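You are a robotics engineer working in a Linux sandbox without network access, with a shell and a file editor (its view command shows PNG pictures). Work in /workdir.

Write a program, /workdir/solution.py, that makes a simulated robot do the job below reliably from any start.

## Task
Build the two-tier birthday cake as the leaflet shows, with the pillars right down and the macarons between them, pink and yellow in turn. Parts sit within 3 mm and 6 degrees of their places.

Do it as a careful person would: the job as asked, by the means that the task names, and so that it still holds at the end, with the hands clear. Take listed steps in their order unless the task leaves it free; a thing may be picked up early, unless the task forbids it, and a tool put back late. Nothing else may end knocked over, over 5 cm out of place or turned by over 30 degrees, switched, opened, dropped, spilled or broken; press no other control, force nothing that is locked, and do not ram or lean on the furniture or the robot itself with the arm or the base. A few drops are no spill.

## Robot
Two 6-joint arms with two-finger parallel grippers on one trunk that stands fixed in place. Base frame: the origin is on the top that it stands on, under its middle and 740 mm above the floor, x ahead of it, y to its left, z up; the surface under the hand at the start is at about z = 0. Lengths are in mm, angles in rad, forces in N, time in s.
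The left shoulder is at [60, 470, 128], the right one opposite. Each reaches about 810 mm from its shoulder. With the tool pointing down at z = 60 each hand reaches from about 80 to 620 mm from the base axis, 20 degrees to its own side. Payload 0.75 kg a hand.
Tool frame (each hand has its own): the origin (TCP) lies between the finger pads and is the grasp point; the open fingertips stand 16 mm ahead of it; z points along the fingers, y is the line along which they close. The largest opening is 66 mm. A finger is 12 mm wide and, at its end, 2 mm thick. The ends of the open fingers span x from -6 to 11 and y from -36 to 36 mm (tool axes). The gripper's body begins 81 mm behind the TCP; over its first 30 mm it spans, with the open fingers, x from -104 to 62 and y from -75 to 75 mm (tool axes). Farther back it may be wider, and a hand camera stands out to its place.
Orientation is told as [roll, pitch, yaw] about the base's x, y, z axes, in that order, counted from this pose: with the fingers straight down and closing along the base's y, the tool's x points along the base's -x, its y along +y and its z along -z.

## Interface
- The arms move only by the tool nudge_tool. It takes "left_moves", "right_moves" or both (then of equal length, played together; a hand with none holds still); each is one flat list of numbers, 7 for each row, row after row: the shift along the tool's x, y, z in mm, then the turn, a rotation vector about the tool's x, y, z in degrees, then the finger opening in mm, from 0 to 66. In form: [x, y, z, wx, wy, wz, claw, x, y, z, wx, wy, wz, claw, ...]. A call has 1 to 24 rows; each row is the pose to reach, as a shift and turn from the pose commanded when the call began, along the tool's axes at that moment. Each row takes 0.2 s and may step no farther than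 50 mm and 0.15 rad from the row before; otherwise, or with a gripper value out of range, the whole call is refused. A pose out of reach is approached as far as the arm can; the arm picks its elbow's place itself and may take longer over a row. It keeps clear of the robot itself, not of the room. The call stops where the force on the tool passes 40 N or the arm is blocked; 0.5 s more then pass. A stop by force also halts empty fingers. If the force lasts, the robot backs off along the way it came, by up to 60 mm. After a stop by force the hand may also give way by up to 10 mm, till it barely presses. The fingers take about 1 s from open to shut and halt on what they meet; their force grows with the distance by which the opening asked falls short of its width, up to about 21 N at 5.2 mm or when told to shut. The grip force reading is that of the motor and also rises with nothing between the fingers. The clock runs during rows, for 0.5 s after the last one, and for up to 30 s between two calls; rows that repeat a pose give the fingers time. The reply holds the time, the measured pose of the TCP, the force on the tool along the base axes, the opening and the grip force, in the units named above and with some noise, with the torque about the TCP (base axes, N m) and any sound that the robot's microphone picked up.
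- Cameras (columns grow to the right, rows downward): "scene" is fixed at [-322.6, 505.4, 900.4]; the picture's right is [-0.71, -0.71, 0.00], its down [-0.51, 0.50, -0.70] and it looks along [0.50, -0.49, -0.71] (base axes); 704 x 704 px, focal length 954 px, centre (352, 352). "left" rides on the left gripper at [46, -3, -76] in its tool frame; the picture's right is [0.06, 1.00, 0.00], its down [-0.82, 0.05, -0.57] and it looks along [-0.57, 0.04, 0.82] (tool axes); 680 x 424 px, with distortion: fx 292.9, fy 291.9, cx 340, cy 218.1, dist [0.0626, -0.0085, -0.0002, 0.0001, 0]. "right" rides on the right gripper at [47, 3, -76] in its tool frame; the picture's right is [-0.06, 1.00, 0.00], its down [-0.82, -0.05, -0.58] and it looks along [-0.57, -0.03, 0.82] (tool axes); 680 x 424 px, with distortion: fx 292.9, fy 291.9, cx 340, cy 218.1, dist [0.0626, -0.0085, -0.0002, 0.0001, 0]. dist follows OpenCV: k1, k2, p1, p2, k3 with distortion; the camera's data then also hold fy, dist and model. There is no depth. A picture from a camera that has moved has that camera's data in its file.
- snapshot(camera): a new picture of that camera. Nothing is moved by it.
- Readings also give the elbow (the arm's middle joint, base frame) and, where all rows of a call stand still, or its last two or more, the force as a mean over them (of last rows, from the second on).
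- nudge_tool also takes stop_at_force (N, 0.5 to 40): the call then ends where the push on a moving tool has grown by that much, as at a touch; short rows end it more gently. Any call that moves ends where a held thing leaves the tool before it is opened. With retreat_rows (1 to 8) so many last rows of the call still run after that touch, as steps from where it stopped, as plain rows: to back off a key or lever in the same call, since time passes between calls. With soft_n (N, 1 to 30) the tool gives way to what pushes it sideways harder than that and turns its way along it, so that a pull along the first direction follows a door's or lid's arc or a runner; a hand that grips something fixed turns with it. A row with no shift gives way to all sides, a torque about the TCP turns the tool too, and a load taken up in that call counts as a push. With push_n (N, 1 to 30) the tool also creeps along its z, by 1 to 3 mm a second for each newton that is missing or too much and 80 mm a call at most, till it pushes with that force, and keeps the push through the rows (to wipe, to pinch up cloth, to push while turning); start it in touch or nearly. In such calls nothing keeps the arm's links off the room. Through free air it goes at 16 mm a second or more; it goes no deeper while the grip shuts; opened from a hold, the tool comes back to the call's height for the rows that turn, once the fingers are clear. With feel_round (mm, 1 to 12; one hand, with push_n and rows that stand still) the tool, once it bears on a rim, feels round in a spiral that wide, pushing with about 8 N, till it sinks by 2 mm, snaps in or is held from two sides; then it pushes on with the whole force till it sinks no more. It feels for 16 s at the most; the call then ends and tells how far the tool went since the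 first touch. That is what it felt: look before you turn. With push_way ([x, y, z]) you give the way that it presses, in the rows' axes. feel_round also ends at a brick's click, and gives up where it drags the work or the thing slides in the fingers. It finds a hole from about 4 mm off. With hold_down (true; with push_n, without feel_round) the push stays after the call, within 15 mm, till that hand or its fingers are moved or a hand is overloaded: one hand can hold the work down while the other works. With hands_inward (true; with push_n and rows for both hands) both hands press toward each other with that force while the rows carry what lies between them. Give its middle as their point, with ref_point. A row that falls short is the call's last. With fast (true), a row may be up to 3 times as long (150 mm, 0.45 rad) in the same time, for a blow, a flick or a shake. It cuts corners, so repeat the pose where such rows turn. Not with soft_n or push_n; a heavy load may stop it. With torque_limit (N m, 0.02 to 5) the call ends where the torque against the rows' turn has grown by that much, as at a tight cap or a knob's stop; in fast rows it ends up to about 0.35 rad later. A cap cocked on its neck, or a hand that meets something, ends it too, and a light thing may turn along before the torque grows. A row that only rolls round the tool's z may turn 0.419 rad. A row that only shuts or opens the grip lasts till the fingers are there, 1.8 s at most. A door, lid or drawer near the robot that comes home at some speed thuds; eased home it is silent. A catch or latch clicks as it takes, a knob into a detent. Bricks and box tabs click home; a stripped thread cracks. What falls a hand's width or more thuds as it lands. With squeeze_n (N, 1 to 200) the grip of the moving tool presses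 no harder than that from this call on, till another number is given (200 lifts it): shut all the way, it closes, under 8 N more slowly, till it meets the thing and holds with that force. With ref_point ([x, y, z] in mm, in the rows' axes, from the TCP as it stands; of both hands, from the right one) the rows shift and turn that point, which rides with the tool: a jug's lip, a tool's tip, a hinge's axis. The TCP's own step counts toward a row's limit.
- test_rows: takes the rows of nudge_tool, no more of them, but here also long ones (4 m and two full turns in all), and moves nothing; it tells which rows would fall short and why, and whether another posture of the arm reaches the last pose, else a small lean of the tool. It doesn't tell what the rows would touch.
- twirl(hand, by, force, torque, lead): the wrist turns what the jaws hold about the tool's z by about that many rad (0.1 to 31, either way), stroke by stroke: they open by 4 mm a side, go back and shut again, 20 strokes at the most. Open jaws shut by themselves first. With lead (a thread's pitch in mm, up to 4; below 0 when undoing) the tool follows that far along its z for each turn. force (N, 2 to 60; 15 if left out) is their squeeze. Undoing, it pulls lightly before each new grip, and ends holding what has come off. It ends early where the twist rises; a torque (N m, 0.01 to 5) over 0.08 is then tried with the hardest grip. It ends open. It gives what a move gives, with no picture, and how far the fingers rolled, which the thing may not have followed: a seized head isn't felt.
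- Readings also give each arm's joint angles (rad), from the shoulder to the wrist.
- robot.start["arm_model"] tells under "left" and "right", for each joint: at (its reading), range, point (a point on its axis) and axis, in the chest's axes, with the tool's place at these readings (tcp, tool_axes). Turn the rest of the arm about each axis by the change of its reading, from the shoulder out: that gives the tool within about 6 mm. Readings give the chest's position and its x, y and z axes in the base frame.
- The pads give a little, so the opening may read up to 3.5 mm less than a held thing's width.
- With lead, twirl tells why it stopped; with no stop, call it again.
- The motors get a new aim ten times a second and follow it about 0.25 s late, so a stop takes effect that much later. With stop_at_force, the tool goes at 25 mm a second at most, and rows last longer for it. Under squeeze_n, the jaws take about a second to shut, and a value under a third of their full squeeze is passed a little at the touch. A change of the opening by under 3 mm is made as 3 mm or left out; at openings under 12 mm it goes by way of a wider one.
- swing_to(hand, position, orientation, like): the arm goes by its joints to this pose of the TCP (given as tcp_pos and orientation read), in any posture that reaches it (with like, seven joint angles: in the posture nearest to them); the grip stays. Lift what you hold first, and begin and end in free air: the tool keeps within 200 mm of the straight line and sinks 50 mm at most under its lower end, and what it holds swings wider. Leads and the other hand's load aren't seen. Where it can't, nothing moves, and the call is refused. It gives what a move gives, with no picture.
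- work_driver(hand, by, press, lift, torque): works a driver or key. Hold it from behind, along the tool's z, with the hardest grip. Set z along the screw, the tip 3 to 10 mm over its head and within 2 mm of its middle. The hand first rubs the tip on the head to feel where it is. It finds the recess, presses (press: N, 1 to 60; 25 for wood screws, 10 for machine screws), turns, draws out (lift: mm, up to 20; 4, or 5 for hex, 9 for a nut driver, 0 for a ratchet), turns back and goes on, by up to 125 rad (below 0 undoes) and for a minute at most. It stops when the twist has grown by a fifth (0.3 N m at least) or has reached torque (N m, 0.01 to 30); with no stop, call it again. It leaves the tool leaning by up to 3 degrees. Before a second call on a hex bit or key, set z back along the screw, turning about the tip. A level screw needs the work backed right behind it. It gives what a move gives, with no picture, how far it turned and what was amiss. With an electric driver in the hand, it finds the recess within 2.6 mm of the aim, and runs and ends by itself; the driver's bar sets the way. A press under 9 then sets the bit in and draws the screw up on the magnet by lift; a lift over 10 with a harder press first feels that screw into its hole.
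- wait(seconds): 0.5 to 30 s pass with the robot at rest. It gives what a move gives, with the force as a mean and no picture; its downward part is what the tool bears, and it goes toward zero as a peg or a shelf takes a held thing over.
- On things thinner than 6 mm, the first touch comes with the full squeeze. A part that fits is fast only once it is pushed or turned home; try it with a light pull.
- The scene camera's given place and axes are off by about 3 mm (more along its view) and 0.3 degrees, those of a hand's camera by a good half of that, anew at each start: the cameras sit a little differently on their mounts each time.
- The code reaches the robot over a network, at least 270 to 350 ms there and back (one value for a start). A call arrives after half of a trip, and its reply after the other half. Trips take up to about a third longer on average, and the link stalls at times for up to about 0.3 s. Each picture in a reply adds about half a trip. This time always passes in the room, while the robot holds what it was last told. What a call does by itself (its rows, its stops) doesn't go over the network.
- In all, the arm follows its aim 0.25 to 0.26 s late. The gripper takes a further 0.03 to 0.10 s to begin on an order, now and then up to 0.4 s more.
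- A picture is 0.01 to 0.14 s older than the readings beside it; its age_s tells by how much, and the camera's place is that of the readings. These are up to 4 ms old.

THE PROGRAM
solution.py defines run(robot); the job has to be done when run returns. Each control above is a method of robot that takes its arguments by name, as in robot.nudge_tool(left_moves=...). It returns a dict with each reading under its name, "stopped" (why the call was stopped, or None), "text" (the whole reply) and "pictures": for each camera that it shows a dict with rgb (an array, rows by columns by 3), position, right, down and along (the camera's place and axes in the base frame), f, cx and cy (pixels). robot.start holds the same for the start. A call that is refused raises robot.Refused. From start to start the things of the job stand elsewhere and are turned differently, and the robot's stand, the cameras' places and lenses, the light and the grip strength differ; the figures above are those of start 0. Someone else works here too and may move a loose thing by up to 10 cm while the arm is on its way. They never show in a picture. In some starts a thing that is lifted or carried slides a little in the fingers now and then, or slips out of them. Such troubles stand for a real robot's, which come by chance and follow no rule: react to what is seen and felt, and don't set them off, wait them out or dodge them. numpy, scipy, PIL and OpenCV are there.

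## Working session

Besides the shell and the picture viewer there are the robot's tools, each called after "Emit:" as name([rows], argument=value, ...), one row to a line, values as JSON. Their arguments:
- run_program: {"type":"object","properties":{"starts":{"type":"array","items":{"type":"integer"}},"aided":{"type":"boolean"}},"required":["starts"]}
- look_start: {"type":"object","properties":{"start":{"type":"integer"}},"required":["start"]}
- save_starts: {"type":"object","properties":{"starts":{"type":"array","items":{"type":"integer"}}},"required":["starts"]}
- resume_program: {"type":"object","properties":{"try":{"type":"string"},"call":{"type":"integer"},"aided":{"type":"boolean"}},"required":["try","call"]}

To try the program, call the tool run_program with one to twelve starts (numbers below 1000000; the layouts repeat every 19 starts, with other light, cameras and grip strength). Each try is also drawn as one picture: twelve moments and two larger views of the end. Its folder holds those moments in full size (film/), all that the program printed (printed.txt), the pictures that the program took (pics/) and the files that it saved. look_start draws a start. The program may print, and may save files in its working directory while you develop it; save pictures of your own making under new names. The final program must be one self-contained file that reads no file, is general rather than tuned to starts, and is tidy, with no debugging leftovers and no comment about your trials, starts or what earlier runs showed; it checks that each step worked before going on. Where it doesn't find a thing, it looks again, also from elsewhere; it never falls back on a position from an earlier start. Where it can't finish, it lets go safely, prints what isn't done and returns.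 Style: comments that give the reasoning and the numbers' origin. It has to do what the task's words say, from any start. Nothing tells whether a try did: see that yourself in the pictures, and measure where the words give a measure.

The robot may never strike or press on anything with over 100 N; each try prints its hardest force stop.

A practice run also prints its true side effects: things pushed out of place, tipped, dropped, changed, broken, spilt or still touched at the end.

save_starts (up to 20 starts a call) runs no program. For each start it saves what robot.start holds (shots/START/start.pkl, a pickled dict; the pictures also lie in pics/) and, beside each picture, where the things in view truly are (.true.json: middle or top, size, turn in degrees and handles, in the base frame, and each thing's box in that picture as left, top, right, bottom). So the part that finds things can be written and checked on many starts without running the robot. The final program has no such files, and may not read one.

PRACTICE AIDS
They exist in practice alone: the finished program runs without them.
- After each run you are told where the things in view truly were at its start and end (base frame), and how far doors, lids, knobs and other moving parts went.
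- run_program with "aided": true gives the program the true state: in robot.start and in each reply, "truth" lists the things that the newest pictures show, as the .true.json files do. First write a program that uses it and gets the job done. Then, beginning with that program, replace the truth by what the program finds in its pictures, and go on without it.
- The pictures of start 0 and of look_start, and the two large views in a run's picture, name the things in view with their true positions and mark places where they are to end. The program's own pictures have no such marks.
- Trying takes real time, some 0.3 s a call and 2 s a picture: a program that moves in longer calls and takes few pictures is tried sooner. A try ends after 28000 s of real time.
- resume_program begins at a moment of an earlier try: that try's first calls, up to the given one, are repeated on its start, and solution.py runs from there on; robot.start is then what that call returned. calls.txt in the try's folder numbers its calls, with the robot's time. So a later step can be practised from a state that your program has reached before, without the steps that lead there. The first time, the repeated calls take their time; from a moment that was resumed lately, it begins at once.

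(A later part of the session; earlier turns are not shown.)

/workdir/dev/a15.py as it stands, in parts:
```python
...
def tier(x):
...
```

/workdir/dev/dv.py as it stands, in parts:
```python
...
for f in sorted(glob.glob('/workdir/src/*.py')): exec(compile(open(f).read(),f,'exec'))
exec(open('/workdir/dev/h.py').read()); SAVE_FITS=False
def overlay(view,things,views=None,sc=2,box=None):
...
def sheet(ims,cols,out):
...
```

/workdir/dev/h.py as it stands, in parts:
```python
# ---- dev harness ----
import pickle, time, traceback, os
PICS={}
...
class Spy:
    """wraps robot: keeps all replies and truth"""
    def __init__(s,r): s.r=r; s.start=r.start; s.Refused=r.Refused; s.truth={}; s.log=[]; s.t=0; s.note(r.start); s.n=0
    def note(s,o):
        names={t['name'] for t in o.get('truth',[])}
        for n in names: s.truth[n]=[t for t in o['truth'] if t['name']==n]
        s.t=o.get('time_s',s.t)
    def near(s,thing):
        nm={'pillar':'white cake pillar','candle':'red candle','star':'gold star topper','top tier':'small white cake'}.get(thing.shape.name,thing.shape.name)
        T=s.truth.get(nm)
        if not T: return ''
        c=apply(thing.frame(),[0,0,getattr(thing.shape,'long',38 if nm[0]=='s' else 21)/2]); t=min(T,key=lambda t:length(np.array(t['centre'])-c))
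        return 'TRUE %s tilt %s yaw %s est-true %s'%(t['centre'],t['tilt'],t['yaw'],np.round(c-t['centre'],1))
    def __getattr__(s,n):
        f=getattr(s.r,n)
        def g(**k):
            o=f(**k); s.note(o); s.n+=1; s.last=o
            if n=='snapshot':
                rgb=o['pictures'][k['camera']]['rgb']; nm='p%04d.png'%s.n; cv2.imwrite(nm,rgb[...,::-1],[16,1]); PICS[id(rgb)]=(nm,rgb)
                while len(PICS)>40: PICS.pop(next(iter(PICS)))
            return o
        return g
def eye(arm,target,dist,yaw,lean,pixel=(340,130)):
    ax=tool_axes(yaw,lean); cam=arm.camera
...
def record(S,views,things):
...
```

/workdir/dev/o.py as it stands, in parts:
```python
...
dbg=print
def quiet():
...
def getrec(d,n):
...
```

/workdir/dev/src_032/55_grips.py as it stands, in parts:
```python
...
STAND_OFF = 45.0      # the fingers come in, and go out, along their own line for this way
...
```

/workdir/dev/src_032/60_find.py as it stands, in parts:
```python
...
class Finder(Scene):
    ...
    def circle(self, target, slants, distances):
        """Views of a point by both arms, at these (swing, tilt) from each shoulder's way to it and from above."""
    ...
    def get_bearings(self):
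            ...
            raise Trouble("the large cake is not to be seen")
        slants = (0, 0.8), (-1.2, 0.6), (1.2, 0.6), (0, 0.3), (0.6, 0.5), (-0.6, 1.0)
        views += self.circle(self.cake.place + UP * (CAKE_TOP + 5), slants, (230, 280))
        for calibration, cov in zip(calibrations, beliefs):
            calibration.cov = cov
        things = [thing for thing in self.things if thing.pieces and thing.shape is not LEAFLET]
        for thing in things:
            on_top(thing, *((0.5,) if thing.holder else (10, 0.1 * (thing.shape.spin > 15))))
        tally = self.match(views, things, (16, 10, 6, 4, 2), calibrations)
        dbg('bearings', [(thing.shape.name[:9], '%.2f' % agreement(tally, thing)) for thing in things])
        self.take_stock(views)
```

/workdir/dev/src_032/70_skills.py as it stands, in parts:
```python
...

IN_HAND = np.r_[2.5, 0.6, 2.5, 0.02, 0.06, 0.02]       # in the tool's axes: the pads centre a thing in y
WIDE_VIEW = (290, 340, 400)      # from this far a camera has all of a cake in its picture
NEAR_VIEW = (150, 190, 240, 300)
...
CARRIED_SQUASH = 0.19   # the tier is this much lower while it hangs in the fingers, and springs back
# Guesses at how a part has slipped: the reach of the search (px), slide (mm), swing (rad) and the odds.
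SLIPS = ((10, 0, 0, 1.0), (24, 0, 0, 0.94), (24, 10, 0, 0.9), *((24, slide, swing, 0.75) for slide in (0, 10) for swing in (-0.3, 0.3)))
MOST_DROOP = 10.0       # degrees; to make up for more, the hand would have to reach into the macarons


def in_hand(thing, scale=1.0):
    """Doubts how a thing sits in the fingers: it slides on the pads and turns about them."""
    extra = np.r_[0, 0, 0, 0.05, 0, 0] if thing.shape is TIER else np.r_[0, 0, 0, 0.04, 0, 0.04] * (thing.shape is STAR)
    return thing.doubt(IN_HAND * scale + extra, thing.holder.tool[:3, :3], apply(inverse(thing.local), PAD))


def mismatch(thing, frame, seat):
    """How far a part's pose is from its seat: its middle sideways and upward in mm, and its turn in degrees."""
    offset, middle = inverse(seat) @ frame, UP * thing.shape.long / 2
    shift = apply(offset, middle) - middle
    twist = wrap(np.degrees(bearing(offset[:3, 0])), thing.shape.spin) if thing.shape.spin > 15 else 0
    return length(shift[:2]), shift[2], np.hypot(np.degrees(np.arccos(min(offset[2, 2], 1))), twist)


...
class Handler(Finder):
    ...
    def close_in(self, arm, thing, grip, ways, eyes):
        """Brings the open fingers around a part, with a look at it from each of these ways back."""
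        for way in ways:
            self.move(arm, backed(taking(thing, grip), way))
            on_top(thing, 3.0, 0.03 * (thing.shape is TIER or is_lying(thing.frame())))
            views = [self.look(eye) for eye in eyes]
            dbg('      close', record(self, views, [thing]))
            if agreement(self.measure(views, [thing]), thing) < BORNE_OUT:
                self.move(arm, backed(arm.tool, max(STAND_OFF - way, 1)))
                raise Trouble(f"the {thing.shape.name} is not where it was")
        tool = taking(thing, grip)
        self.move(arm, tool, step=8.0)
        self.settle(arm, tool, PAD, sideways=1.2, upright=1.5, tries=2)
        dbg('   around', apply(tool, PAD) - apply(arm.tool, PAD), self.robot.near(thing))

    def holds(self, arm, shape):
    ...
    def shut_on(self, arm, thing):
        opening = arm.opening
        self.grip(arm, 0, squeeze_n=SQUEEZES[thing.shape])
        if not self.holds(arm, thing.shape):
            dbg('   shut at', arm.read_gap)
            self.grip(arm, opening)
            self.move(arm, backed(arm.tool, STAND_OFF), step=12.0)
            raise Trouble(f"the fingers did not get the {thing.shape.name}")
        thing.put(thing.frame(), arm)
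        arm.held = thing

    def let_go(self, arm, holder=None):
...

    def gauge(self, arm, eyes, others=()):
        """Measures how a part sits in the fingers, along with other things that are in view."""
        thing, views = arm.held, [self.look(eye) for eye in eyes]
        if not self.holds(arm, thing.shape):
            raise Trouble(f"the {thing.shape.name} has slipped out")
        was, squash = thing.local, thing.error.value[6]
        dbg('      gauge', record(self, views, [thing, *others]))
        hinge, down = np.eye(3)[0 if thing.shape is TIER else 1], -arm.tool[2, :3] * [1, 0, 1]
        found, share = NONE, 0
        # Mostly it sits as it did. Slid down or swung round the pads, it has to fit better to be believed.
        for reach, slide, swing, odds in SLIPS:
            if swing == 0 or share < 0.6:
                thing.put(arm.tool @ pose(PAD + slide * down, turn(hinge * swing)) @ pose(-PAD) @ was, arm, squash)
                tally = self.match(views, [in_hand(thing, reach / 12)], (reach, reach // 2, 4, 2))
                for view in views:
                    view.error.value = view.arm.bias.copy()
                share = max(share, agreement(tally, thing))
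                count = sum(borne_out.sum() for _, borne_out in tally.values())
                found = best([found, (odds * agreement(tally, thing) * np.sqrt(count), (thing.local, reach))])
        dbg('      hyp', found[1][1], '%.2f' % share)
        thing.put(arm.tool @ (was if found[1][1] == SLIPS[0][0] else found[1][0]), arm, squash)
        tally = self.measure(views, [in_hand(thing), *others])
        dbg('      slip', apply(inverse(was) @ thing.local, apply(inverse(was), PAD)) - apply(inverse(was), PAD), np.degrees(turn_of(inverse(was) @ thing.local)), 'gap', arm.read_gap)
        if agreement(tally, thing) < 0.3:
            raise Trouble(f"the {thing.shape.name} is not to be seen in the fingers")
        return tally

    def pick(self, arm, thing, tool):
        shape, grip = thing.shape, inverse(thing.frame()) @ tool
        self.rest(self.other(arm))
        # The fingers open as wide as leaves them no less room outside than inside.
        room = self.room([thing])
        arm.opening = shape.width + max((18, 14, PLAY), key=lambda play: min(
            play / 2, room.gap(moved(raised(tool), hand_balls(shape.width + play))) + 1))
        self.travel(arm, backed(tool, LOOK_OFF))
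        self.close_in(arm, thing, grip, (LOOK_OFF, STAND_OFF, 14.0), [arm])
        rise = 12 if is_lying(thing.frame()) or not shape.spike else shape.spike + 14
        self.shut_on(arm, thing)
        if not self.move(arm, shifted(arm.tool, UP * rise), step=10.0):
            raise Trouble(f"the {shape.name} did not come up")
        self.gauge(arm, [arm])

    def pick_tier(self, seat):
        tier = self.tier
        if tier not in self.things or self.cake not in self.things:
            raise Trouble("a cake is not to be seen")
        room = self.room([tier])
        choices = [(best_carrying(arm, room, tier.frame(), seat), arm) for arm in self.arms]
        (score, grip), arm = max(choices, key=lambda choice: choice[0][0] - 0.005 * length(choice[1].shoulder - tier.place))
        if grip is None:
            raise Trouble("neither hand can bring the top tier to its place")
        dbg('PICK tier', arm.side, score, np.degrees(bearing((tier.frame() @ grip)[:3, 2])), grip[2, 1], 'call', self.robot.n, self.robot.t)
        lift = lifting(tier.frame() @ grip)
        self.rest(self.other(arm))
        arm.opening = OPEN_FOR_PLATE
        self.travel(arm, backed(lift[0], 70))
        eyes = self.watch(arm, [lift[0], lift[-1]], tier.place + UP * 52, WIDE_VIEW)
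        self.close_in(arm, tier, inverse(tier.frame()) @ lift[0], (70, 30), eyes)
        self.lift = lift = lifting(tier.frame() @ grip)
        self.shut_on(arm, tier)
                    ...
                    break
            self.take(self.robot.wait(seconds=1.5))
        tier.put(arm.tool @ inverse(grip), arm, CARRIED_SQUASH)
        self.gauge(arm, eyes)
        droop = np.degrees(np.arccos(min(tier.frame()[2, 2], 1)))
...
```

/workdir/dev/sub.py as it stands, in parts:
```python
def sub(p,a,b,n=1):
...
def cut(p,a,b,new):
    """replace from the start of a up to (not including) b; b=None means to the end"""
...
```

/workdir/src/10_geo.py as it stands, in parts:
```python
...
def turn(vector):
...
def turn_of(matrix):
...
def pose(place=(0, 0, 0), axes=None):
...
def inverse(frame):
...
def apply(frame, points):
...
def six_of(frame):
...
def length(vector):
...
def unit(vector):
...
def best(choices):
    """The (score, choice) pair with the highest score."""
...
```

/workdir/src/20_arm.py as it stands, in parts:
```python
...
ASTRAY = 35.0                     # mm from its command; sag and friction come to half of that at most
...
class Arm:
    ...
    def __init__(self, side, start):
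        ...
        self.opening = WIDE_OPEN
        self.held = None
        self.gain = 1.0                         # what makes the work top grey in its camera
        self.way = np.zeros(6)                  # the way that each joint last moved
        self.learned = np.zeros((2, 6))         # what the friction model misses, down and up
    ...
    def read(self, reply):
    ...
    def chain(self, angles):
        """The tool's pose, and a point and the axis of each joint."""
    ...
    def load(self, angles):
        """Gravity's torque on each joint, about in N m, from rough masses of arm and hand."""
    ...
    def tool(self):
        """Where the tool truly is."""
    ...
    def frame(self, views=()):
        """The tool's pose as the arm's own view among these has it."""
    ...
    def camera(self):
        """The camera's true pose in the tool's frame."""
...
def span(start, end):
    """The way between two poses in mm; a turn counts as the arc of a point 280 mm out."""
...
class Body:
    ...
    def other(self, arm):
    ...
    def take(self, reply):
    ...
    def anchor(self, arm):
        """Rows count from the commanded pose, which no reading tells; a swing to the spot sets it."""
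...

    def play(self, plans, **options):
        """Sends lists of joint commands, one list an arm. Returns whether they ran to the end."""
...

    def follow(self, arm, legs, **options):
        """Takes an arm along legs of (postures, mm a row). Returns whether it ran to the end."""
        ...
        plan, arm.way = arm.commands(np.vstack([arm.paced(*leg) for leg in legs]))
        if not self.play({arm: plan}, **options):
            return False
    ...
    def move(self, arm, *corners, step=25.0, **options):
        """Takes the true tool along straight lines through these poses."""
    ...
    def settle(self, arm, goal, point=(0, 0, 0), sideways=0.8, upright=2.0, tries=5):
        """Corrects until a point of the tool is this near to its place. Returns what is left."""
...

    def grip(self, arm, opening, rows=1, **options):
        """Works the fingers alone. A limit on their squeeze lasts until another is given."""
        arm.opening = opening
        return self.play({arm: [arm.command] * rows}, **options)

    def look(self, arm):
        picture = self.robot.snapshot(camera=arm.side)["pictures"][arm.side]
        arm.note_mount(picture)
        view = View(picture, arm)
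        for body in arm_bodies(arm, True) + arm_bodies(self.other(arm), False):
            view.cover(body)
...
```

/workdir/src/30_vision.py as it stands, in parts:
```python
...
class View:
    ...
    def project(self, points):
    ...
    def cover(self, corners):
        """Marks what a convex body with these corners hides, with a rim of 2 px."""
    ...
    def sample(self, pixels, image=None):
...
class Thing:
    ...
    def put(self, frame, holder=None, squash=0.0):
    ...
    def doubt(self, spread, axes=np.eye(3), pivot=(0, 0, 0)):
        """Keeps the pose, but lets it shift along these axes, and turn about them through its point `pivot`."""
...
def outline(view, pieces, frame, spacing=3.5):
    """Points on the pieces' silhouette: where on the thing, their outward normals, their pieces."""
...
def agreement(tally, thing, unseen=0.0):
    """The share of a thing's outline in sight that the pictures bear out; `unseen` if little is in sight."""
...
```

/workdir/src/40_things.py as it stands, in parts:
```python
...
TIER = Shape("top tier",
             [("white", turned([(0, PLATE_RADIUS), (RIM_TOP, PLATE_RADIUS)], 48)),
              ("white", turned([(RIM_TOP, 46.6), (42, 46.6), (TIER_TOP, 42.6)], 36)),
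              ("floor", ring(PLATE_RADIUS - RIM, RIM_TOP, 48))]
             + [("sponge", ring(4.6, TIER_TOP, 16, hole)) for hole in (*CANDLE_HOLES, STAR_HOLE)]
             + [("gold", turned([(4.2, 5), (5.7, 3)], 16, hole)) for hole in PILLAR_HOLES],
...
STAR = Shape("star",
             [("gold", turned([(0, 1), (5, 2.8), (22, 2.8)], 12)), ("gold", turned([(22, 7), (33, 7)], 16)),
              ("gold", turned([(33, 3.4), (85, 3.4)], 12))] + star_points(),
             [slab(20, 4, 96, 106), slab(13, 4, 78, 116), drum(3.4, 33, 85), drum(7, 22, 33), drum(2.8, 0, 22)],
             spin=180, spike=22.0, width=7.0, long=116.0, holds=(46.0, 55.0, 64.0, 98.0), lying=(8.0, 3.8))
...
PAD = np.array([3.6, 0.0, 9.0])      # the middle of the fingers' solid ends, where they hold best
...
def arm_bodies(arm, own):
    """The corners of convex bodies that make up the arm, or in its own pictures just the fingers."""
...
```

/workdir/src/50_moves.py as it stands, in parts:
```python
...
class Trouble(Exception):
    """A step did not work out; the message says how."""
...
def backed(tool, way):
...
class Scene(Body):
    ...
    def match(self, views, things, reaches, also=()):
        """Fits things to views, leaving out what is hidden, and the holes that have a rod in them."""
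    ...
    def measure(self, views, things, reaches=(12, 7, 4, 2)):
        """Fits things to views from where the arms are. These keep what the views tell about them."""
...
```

```bash
cd /workdir && cat > /tmp/e.py <<'E'
exec(open('/workdir/dev/sub.py').read())
cut('src/70_skills.py','IN_HAND = ','WIDE_VIEW','''# How far a part may sit from where it was gripped (mm and rad, in the tool's axes), and from where it
# was seen to have slipped to. The pads centre it in y.
AS_GRIPPED = np.array([0.6, 0.5, 0.6, 0.01, 0.01, 0.01])
AS_SLIPPED = np.array([2.5, 0.6, 2.5, 0.02, 0.06, 0.02])
''')
cut('src/70_skills.py',"# Guesses at how a part",'MOST_DROOP','''# Guesses at how a part has slipped: its slide (mm), its swing (rad), and the odds of that.
SLIPS = ((0, 0, 0.85), (10, 0, 0.85), *((slide, swing, 0.7) for slide in (0, 10) for swing in (-0.3, 0.3)))
''')
cut('src/70_skills.py','def in_hand(','def mismatch(','''def in_hand(arm, local, spread):
    """Expects the held part at this pose in the tool's frame, but for a slide on the pads and a turn about them."""
    thing = arm.held
    thing.put(arm.tool @ local, arm, thing.error.value[6])
    thing.doubt(spread + np.eye(6)[3] * 0.05 * (thing.shape is TIER), arm.tool[:3, :3], apply(inverse(local), PAD))
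    # It sinks most easily along itself, and the star can roll about its stick.
    thing.error.cov[2, 2] += 1.5 ** 2
    thing.error.cov[5, 5] += 0.04 ** 2 * (thing.shape is STAR)
    return thing


''')
cut('src/70_skills.py','    def gauge(','    def pick(self','''    def note_slip(self, arm, view):
        """The hand's own camera has the part always at the same spot, unless it has slipped."""
        def trial(local, spread, reaches):
            tally = self.match([view], [in_hand(arm, local, spread)], reaches)
            view.error.value = arm.bias.copy()
            return agreement(tally, thing), agreement(tally, thing) * np.sqrt(tally[thing, view][1].sum())

        thing, (was, spread) = arm.held, arm.hold
        hinge, down = np.eye(3)[0 if thing.shape is TIER else 1], -arm.tool[2, :3] * [1, 0, 1]
        share, score = trial(was, spread, (8, 4, 2))
        found = (score, arm.hold)
        for slide, swing, odds in SLIPS:
            if share < (0.6 if swing else 0.85):
                guess = pose(PAD + slide * down, turn(hinge * swing)) @ pose(-PAD) @ was
                seen, score = trial(guess, 2 * AS_SLIPPED, (24, 12, 4, 2))
                share, found = max(share, seen), best([found, (odds * score, (thing.local, AS_SLIPPED))])
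        dbg('      hyp', 'SLIPPED' * (found[1] is not arm.hold), '%.2f' % share)
        arm.hold = found[1]

    def gauge(self, arm, eyes, others=()):
        """Measures how a part sits in the fingers, along with other things that are in view."""
        thing, views = arm.held, [self.look(eye) for eye in eyes]
        if not self.holds(arm, thing.shape):
            raise Trouble(f"the {thing.shape.name} has slipped out")
        dbg('      gauge', record(self, views, [thing, *others])); was = arm.hold[0]
        self.note_slip(arm, views[0])
        tally = self.measure(views, [in_hand(arm, *arm.hold), *others])
        dbg('      slip', apply(inverse(was) @ thing.local, apply(inverse(was), PAD)) - apply(inverse(was), PAD), np.degrees(turn_of(inverse(was) @ thing.local)), 'gap', arm.read_gap)
        if agreement(tally, thing) < 0.3:
            raise Trouble(f"the {thing.shape.name} is not to be seen in the fingers")
        return tally

''')
sub('src/70_skills.py','''        arm.held = thing
''','''        arm.held, arm.hold = thing, (thing.local, AS_GRIPPED)
''')
sub('src/70_skills.py','''        tier.put(arm.tool @ inverse(grip), arm, CARRIED_SQUASH)
''','''        arm.hold = (inverse(grip), AS_SLIPPED)
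        tier.put(arm.tool @ inverse(grip), arm, CARRIED_SQUASH)
''')
sub('src/20_arm.py','''        self.held = None
''','''        self.held = None
        self.hold = None                        # the held part's pose in the tool's frame, and its spread
''')
sub('src/20_arm.py','''arm_bodies(arm, True) + arm_bodies(self.other(arm), False):''','''arm_bodies(arm, True) + ([] if arm.held else arm_bodies(self.other(arm), False)):''')
sub('src/20_arm.py','''    def look(self, arm):
''','''    def look(self, arm):
        """A view with the robot masked out. What a hand holds is nearer than the other arm."""
''')
sub('src/70_skills.py','''        self.settle(arm, tool, PAD, sideways=1.2, upright=1.5, tries=2)
        dbg('   around', apply(tool, PAD) - apply(arm.tool, PAD), self.robot.near(thing))
''','''        miss = self.settle(arm, tool, PAD, sideways=1.2, upright=1.5, tries=4)
        dbg('   around', miss, self.robot.near(thing))
        if length(miss) > 3.5:
            self.move(arm, backed(tool, STAND_OFF))
            raise Trouble(f"the fingers do not get around the {thing.shape.name}")
''')
sub('src/20_arm.py','''    def grip(self, arm, opening, rows=1, **options):''','''    def grip(self, arm, opening, **options):''')
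sub('src/20_arm.py','''        return self.play({arm: [arm.command] * rows}, **options)''','''        self.play(arm, [arm.command], **options)''')
cut('src/20_arm.py','    def play(','    def follow(','''    def play(self, arm, commands, **options):
        """Sends an arm's joint commands as rows. Returns whether they ran to the end."""
        rows = [arm.command]
        for command in commands:
            # A row may step 50 mm and 0.15 rad at most.
            jump = inverse(arm.chain(rows[-1])[0]) @ arm.chain(command)[0]
            parts = int(max(length(jump[:3, 3]) / 46, length(turn_of(jump)) / 0.138)) + 1
            rows += list(np.linspace(rows[-1], command, parts + 1)[1:])
        for batch in np.array_split(rows[1:], -(-len(rows[1:]) // 24)):
            shifts = [inverse(arm.chain(arm.command)[0]) @ arm.chain(row)[0] for row in batch]
            moves = [float(v) for shift in shifts for v in (*shift[:3, 3], *np.degrees(turn_of(shift)), arm.opening)]
            reply = self.take(self.robot.nudge_tool(**{arm.side + "_moves": moves}, **options))
            arm.command = batch[-1]
            if reply["stopped"] or span(arm.read_pose, arm.chain(arm.command)[0]) > ASTRAY:
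                dbg('   STOPPED', reply['stopped'], self.robot.n)
                self.anchor(arm)
                return False
        return True

''')
sub('src/20_arm.py','self.play({arm: plan}, **options)','self.play(arm, plan, **options)')
# dev: watch for moved things and odd replies
sub('dev/h.py','''        for n in names: s.truth[n]=[t for t in o['truth'] if t['name']==n]
''','''        for n in names:
            new=[t for t in o['truth'] if t['name']==n]
            for t in new:
                old=s.all.setdefault(n,[]); c=np.array(t['centre'],float)
                near=min([length(c-u) for u in old] or [0])
                hands=min([length(c-h) for h in s.hands.values()] or [999])
                if near>3 and hands>75 and (len(old)>=COUNT.get(n,1)): dbg('   ~~MOVED',n,c,'by %.0f'%near,'call',getattr(s,'n',0))
                if near>3 or not old: old.append(c)
            s.truth[n]=new
        for k in ('left','right'):
            if k+'_tcp_pos' in o: s.hands[k]=np.array(o[k+'_tcp_pos'])
        for l in o.get('text','').split('\\n'):
            if l and not l.startswith(('time_s','left_','right_','chest','truth')):
                key=re.sub(r'[-\\d.]+','#',l)[:60]
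                if s.seen.get(key,0)<3: dbg('   ~~TEXT',getattr(s,'n',0),l[:300])
                s.seen[key]=s.seen.get(key,0)+1
''')
sub('dev/h.py','s.truth={}; s.log=[];','s.truth={}; s.all={}; s.hands={}; s.seen={}; s.log=[];')
sub('dev/h.py','import pickle, time, traceback, os','''import pickle, time, traceback, os, re
COUNT={'white cake pillar':4,'red candle':4,'pink macaron':2,'yellow macaron':2}''')
sub('src/60_find.py','''        tally = self.match(views, things, (16, 10, 6, 4, 2), calibrations)
        dbg('bearings', [(thing.shape.name[:9], '%.2f' % agreement(tally, thing)) for thing in things])
''','''        self.match(views, things, (16, 10, 6, 4, 2), calibrations)
        dbg('bearings', record(self, views, things), np.sqrt(np.mean([v.error.value ** 2 for v in views], 0)) * [1, 1, 1, 57, 57, 57])
''')
sub('src/70_skills.py','''        (score, grip), arm = max(''','''        (_, grip), arm = max(''')
sub('src/70_skills.py',"arm.side, score, np.degrees","arm.side, _, np.degrees")
E
python3 /tmp/e.py; sed -i 's/; was = arm.hold\[0\]$//' src/70_skills.py; python3 - <<'E'
exec(open('/workdir/dev/sub.py').read())
sub('src/70_skills.py',"        dbg('      gauge', record(self, views, [thing, *others]))\n","        dbg('      gauge', record(self, views, [thing, *others]), (was := arm.hold[0]) is None or '')\n")
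E
python3 dev/lint.py; cat > dev/h2.py <<'E'
exec(open('/workdir/dev/o.py').read())
n=0
for d in sys.argv[1:]:
    L=[l.split() for l in open(d+'/dbg.txt')]; first=None
    for l in L:
        if l[:1]==['PICK']: first=None
        if l[:1]==['gauge'] and l[1].startswith('rec'):
            n=int(l[1][3:6]); S,V,th,T=getrec(d,n); t=th[0]; arm=t.holder
            if first is None: first=(t.local,AS_SLIPPED if t.shape is TIER else AS_GRIPPED)
            arm.hold=first
            if 1: V[0].blocked[:]=0; [V[0].cover(b) for b in arm_bodies(arm,True)]
            o=[]; dbg=lambda *a:o.extend(a); S.note_slip(arm,V[0])
            if arm.hold is not first: o+=[six_of(inverse(first[0])@arm.hold[0])*[1,1,1,57,57,57]]
            print(d[-7:],n,t.shape.name,*o,flush=True)
E
(python3 dev/h2.py runs/032_start{0,2,3} > /tmp/h1a.txt 2>&1 &) ; python3 dev/h2.py runs/032_start{4,5,17} > /tmp/h1b.txt 2>&1; sleep 10; cat /tmp/h1[ab].txt | grep -c hyp;  cat /tmp/h1[ab].txt | grep "SLIPPED\|Error"; cat /tmp/h1[ab].txt | awk '{k=$3; v=$NF; if ($0!~/SLIP/){s[k]+=v; n[k]++; if(!(k in m)||v<m[k])m[k]=v}} END{for(k in s) print k,s[k]/n[k],m[k]}'
```

```text
unused _fit
unused rep
unused table_gain
unused def persistent_id
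unused def rep
unused def table_gain
unused def persistent_load
342
_start0 5 pillar       hyp SLIPPED 0.80 [-0.5  -1.14  0.41 -0.67 -0.23 -0.67]
_start0 73 top tier       hyp SLIPPED 0.38 [ -5.93  -9.65 -17.07 -18.89   0.8    2.55]
_start2 21 pillar       hyp SLIPPED 0.67 [-1.87 -0.14  1.53 -0.56  0.98  0.53]
_start2 51 yellow macaron       hyp SLIPPED 0.92 [-1.24 -0.61 -0.29 -2.36 -0.82 -0.32]
_start2 52 yellow macaron       hyp SLIPPED 0.95 [-1.2  -0.71 -0.33 -2.57 -0.76 -0.29]
_start3 42 yellow macaron       hyp SLIPPED 0.97 [ 0.66 -0.92 -0.97 -1.65 -2.06 -0.2 ]
_start3 102 candle       hyp SLIPPED 0.71 [0.59 5.47 1.55 2.12 0.02 0.1 ]
_start4 27 pillar       hyp SLIPPED 0.61 [-1.58 -1.45  3.43 -0.04 -3.66  0.56]
_start4 30 pillar       hyp SLIPPED 0.84 [-2.32 -1.78  2.92 -0.07 -0.33 -0.65]
_start4 35 pink macaron       hyp SLIPPED 0.95 [-1.57  1.64 -1.2   1.59  2.58  0.13]
_start4 64 top tier       hyp SLIPPED 0.40 [ -7.27 -12.91 -17.42 -17.59   0.2    5.73]
_start4 66 top tier       hyp SLIPPED 0.44 [-26.32 -25.91   5.51   0.96   0.13  16.05]
_start4 67 top tier       hyp SLIPPED 0.42 [-1.07 -2.73 -7.03 -6.7  -0.58 -0.38]
_start4 100 candle       hyp SLIPPED 0.79 [-0.01 -3.45  0.48 -2.24  0.76 -0.33]
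_start5 6 pillar       hyp SLIPPED 0.73 [ 4.05 -1.13  2.92  0.92  0.17  0.16]
_start5 34 pink macaron       hyp SLIPPED 0.89 [ 2.35 -3.47 -3.09 -3.47  1.56 -0.28]
_start5 35 pink macaron       hyp SLIPPED 0.87 [ 2.39 -3.57 -3.08 -3.47  1.39 -0.49]
_start5 110 candle       hyp SLIPPED 0.78 [-0.8   4.5   0.99  3.74  0.99 -0.97]
start17 11 pillar       hyp SLIPPED 0.62 [-4.07 -2.52  0.74 -2.12  2.84 -0.03]
start17 16 pillar       hyp SLIPPED 0.70 [-6.57 -2.86  0.78 -2.49  5.12  0.34]
start17 19 pillar       hyp SLIPPED 0.68 [-7.   -3.14  0.95 -2.66  5.25  0.1 ]
start17 22 pillar       hyp SLIPPED 0.67 [-7.11 -3.03  1.02 -2.58  5.34  0.21]
start17 25 pillar       hyp SLIPPED 0.68 [-9.63 -3.5   1.21 -3.    7.49  0.25]
start17 26 pillar       hyp SLIPPED 0.66 [-9.33 -3.5   1.16 -3.05  7.23  0.19]
start17 28 pillar       hyp SLIPPED 0.64 [-11.52  -3.98   4.    -2.59   6.28   0.15]
start17 29 pillar       hyp SLIPPED 0.60 [-11.67  -3.69   3.97  -2.17   6.42   0.29]
start17 42 pillar       hyp SLIPPED 0.64 [ 0.58  0.01 -2.04 -1.08 -0.82  0.16]
start17 50 pillar       hyp SLIPPED 0.80 [-2.21  0.5   1.88  0.57  0.13  0.42]
start17 51 pillar       hyp SLIPPED 0.73 [-4.29  1.07  5.07  0.5  -0.9  -0.18]
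start17 63 pink macaron       hyp SLIPPED 0.88 [ 1.35 -1.33 -0.95 -1.5  -3.44  0.32]
start17 65 pink macaron       hyp SLIPPED 0.61 [-0.32 -0.81 -0.31  1.35  3.39  0.11]
start17 67 pink macaron       hyp SLIPPED 0.65 [ 1.42 -1.39 -1.28 -1.33 -3.19 -0.13]
start17 111 candle       hyp SLIPPED 0.72 [-2.49  3.91  1.35  0.26  0.84 -0.43]
start17 112 candle       hyp SLIPPED 0.79 [-2.99  5.19  1.68  2.85  2.25  0.63]
start17 113 candle       hyp SLIPPED 0.77 [-3.08  5.36  1.72  2.65  2.14 -0.06]
start17 118 candle       hyp SLIPPED 0.77 [-2.63  3.   -0.11  2.22  1.75 -0.27]
start17 132 candle       hyp SLIPPED 0.69 [-1.65  3.43  1.75  2.18  1.99 -0.75]
start17 133 candle       hyp SLIPPED 0.69 [-1.24  2.67  3.01 -2.12  0.31 -0.32]
start17 134 candle       hyp SLIPPED 0.69 [-1.56  3.48  1.77  2.1   1.71 -0.63]
star 0.8475 0.67
pillar 0.734396 0.57
yellow 0.920625 0.69
pink 0.89575 0.54
candle 0.747179 0.59
top 0.648846 0.37
```

```bash
cd /workdir && cat > dev/h3.py <<'E'
exec(open('/workdir/dev/o.py').read()); quiet()
ims=[]; run=sys.argv[1]
for a in sys.argv[2:]:
    s,n=a.split(':'); d=f'runs/{run}_start{s}'; n=int(n)
    for l in [l.split() for l in open(d+'/dbg.txt')]:
        if l[:1]==['PICK']: f=None
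        if l[:1]==['gauge'] and l[1].startswith('rec'):
            k=int(l[1][3:6]); f=f or k
            if k==n: break
    t0=getrec(d,f)[2][0]; S,V,th,T=getrec(d,n); t=th[0]; arm=t.holder
    first=arm.hold=(t0.local,AS_SLIPPED if t.shape is TIER else AS_GRIPPED)
    V[0].blocked[:]=0; [V[0].cover(b) for b in arm_bodies(arm,True)]
    S.note_slip(arm,V[0])
    for h in (first,arm.hold):
        V[0].error.value=arm.bias.copy(); ta=S.match(V[:1],[in_hand(arm,*h)],(8,4,2))
        im=overlay(V[0],[t],sc=1.5,box=(190,0,490,330)) if t.shape is not TIER else overlay(V[0],[t],sc=1.3)
        cv2.putText(im,a+' %.2f'%agreement(ta,t),(5,20),0,.6,(0,255,255),2); ims.append(im)
sheet(ims,2 if t.shape is TIER else 4,'v/a.jpg')
E
python3 dev/h3.py 032 3:102 4:27 5:6 5:34 5:110 17:63 17:111 4:100
```

```text
(no output)
```

View /workdir/v/a.jpg

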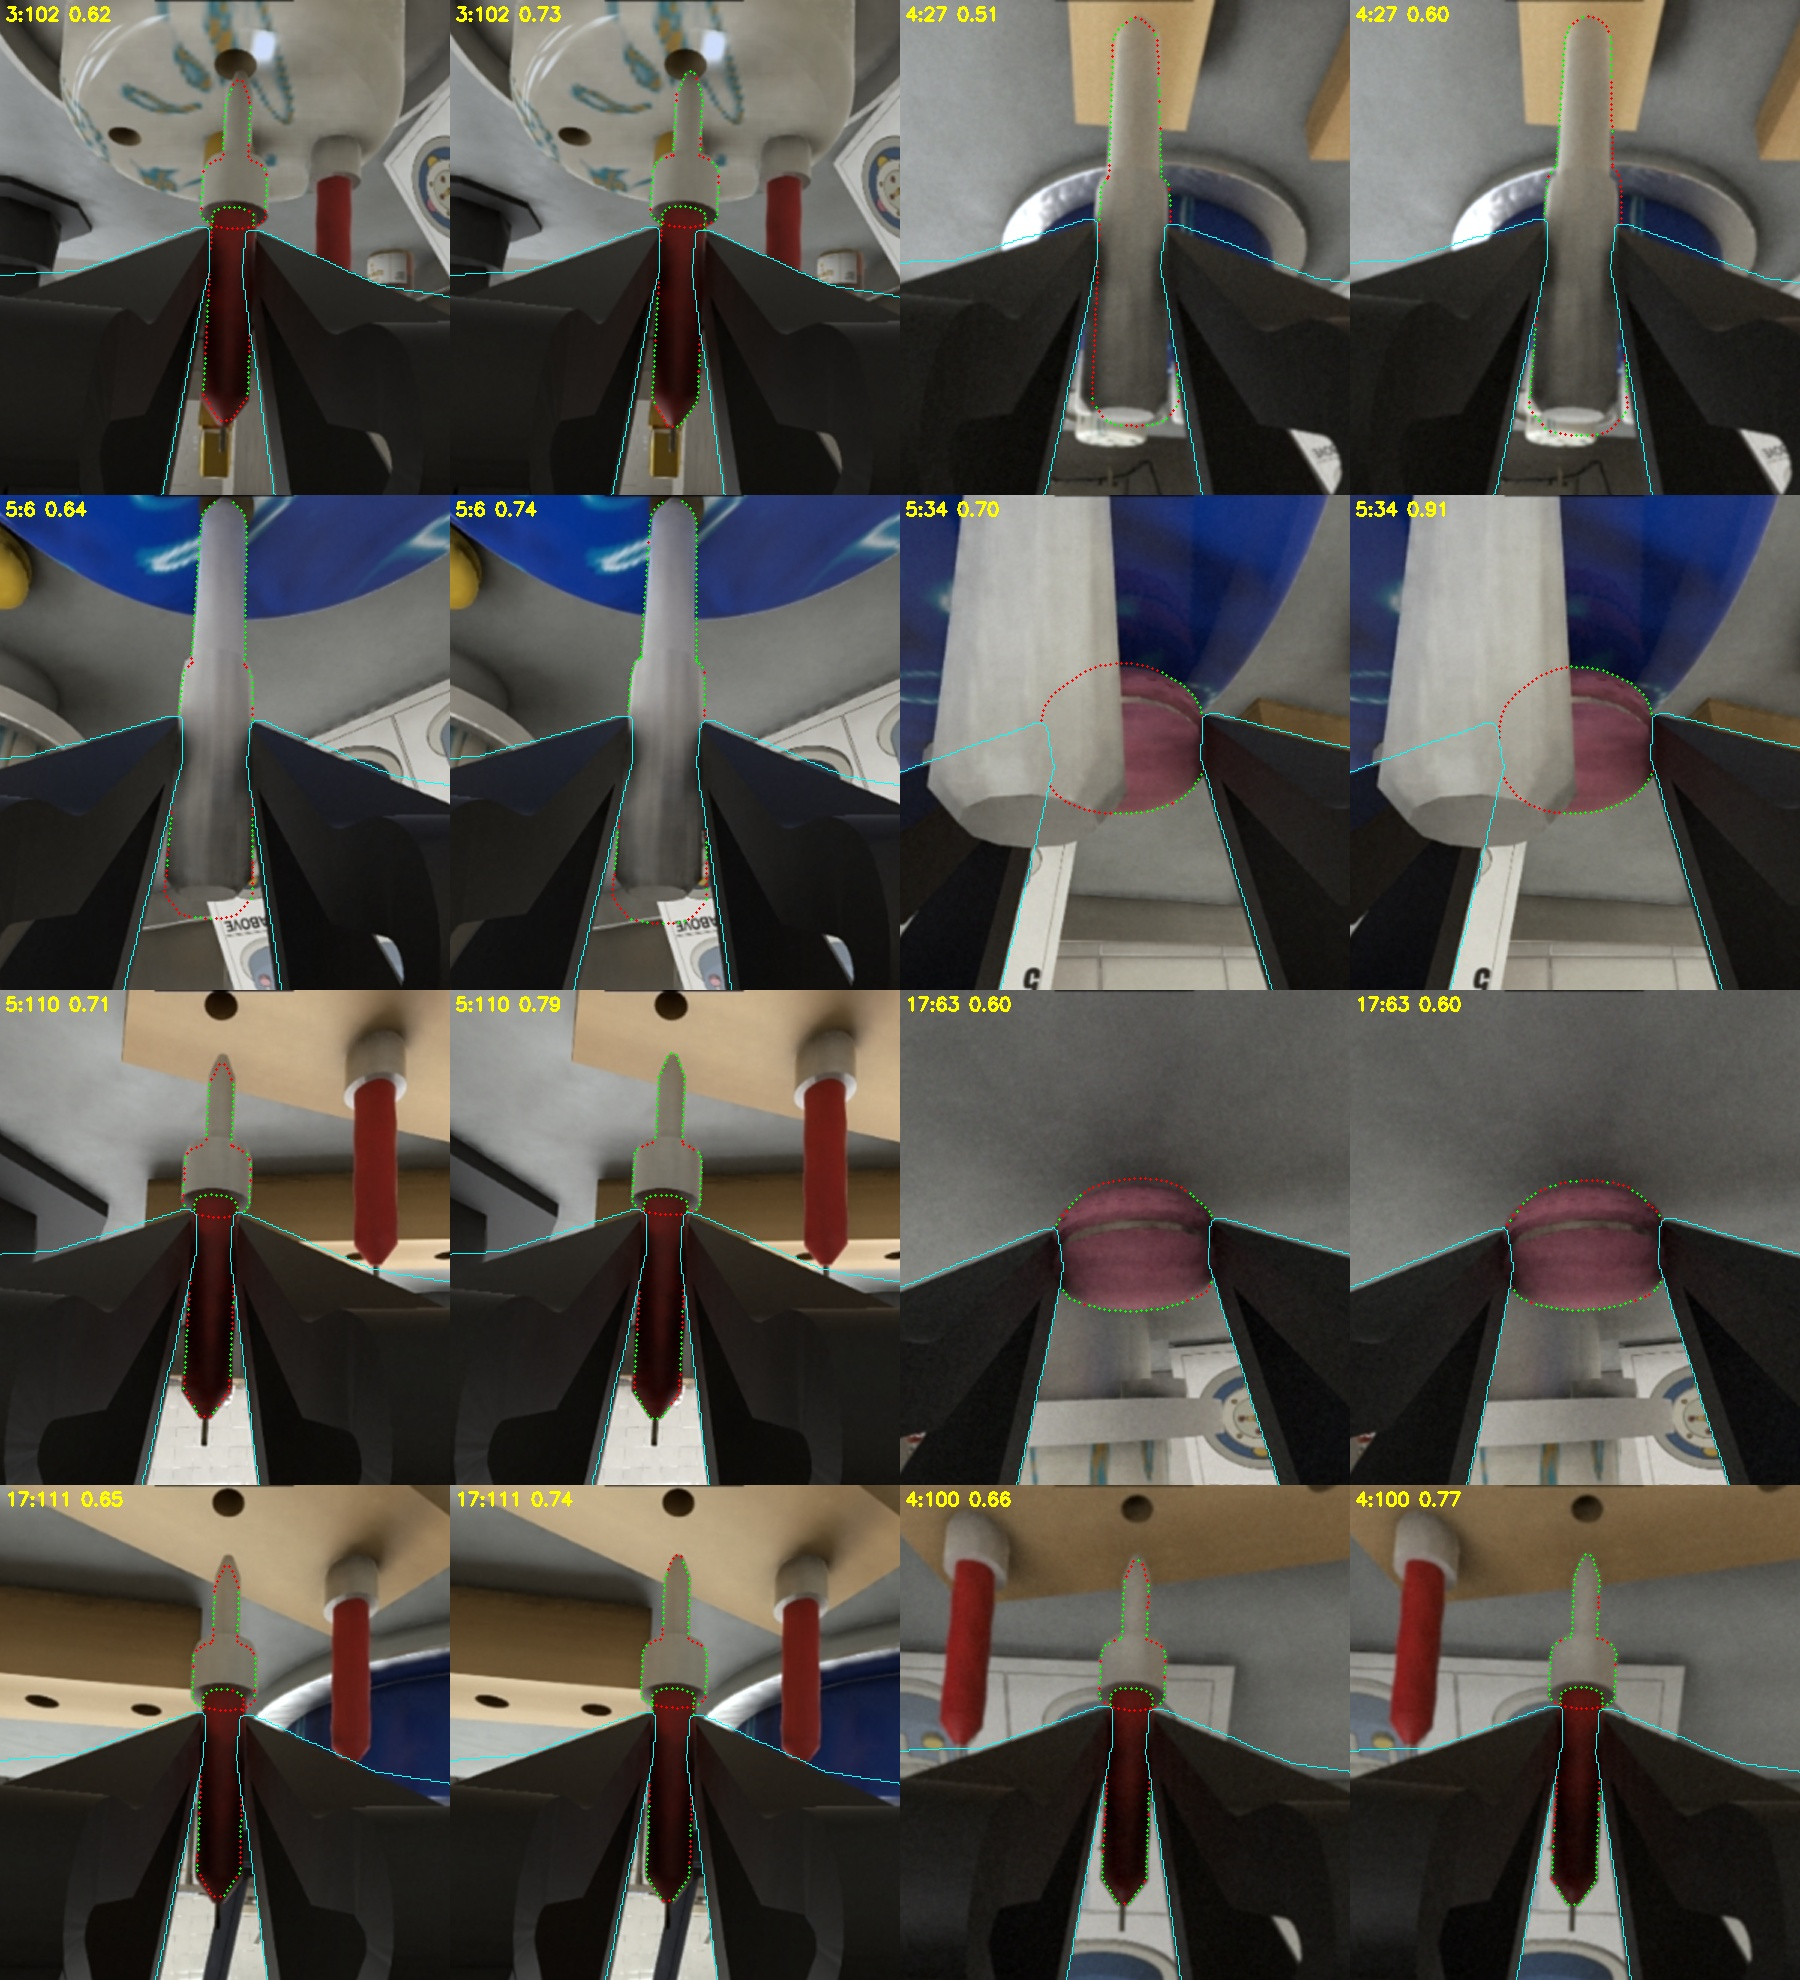

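```bash
cd /workdir && cat > dev/h4.py <<'E'
exec(open('/workdir/dev/o.py').read()); quiet()
run,name=sys.argv[1:3]; ims=[]
for d in sorted(glob.glob(f'runs/{run}_start*')):
    f=None
    for l in [l.split() for l in open(d+'/dbg.txt')]:
        if l[:1]==['PICK']: f=l[1]==name; g=l[3]
        if l[:1]==['gauge'] and l[1].startswith('rec') and f:
            f=None; S,V,th,T=getrec(d,int(l[1][3:6])); t=th[0]; arm=t.holder; v=V[0]
            fr=t.frame(V); eye=v.camera[:3,3]; ax=fr[:3,2]; side=unit(np.cross(ax,eye-fr[:3,3]))
            hs=np.arange(t.shape.long+8,-8,-1/7); ys=np.arange(-11,11,1/7)
            P=fr[:3,3]+hs[:,None,None]*ax+ys[None,:,None]*side
            im=np.clip(v.sample(v.project(P),np.float32(v.raw))*1.4,0,255).astype(np.uint8)[...,::-1].copy()
            pts,nr,num=outline(v,t.pieces,fr); W=apply(fr,pts); n=np.cross(ax,side); s=((fr[:3,3]-eye)@n)/((W-eye)@n); Q=eye+(W-eye)*s[:,None]-fr[:3,3]
            for q in Q: cv2.circle(im,(int((q@side+11)*7),int((hs[0]-q@ax)*7)),1,(0,255,0),-1)
            cv2.putText(im,d[-2:]+g,(2,14),0,.45,(0,255,255),1); ims.append(im)
sheet(ims[:24],12,'v/a.jpg')
E
python3 dev/h4.py 032 candle
```

```text
(no output)
```

View /workdir/v/a.jpg

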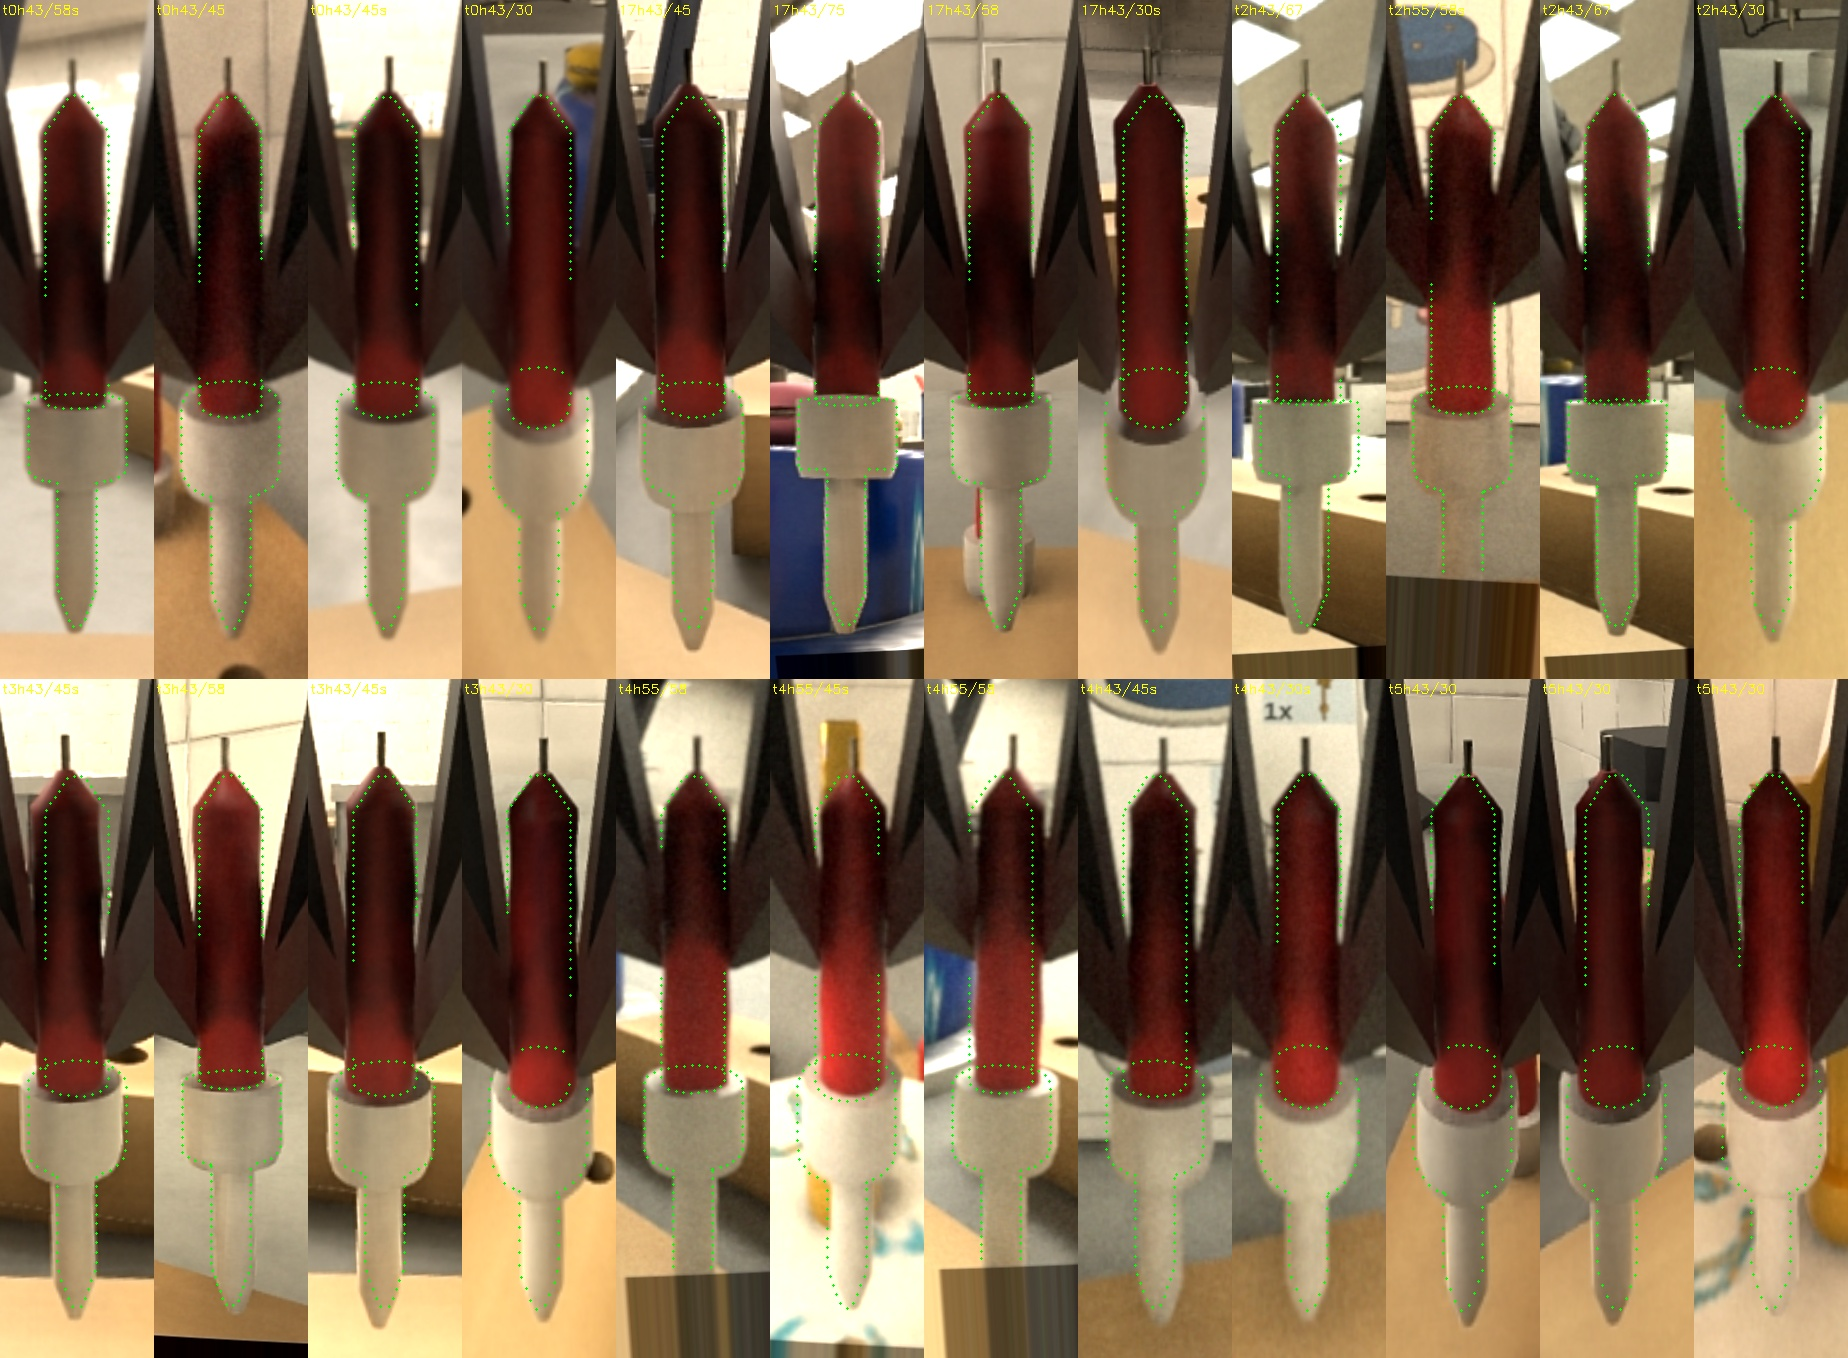

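```bash
cd /workdir && python3 - <<'E'
import json
J=json.load(open('shots/3/pics/000_scene.true.json')); J=J if isinstance(J,list) else J['things']
seen=set()
for t in J:
    if t['name'] not in seen: print({k:v for k,v in t.items() if k!='box'}); seen.add(t['name'])
E
python3 dev/h4.py 032 pillar
```

```text
{'name': 'large blue cake', 'centre': [328.0, 19.0, 35.0], 'size': [236.0, 236.0, 70.0], 'yaw': -87.0, 'tilt': 0, 'foot_top_z': [0.0, 70.0]}
{'name': 'white cake pillar', 'centre': [191.0, 356.0, 59.0], 'size': [16.0, 16.0, 110.0], 'yaw': -99.0, 'tilt': 0, 'foot_top_z': [4.0, 114.0]}
{'name': 'pink macaron', 'centre': [94.0, -97.0, 11.0], 'size': [36.0, 36.0, 21.0], 'yaw': -152.0, 'tilt': 0, 'foot_top_z': [0.0, 21.0]}
{'name': 'yellow macaron', 'centre': [136.0, -255.0, 11.0], 'size': [36.0, 36.0, 21.0], 'yaw': -123.0, 'tilt': 0, 'foot_top_z': [0.0, 21.0]}
{'name': 'small white cake', 'centre': [315.0, -212.0, 69.0], 'size': [144.0, 144.0, 54.0], 'yaw': -92.0, 'tilt': 0, 'foot_top_z': [42.0, 96.0]}
{'name': 'red candle', 'centre': [290.0, 344.0, 45.0], 'size': [14.0, 14.0, 81.0], 'yaw': -90.0, 'tilt': 0, 'foot_top_z': [4.0, 85.0]}
{'name': 'gold star topper', 'centre': [433.0, 282.0, 6.0], 'size': [40.0, 14.0, 116.0], 'yaw': -87.0, 'tilt': 92, 'foot_top_z': [-3.0, 16.0]}
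{'name': 'steel riser ring', 'centre': [315.0, -212.0, 25.0], 'size': [77.0, 77.0, 50.0], 'yaw': -92.0, 'tilt': 0, 'foot_top_z': [0.0, 50.0]}
```

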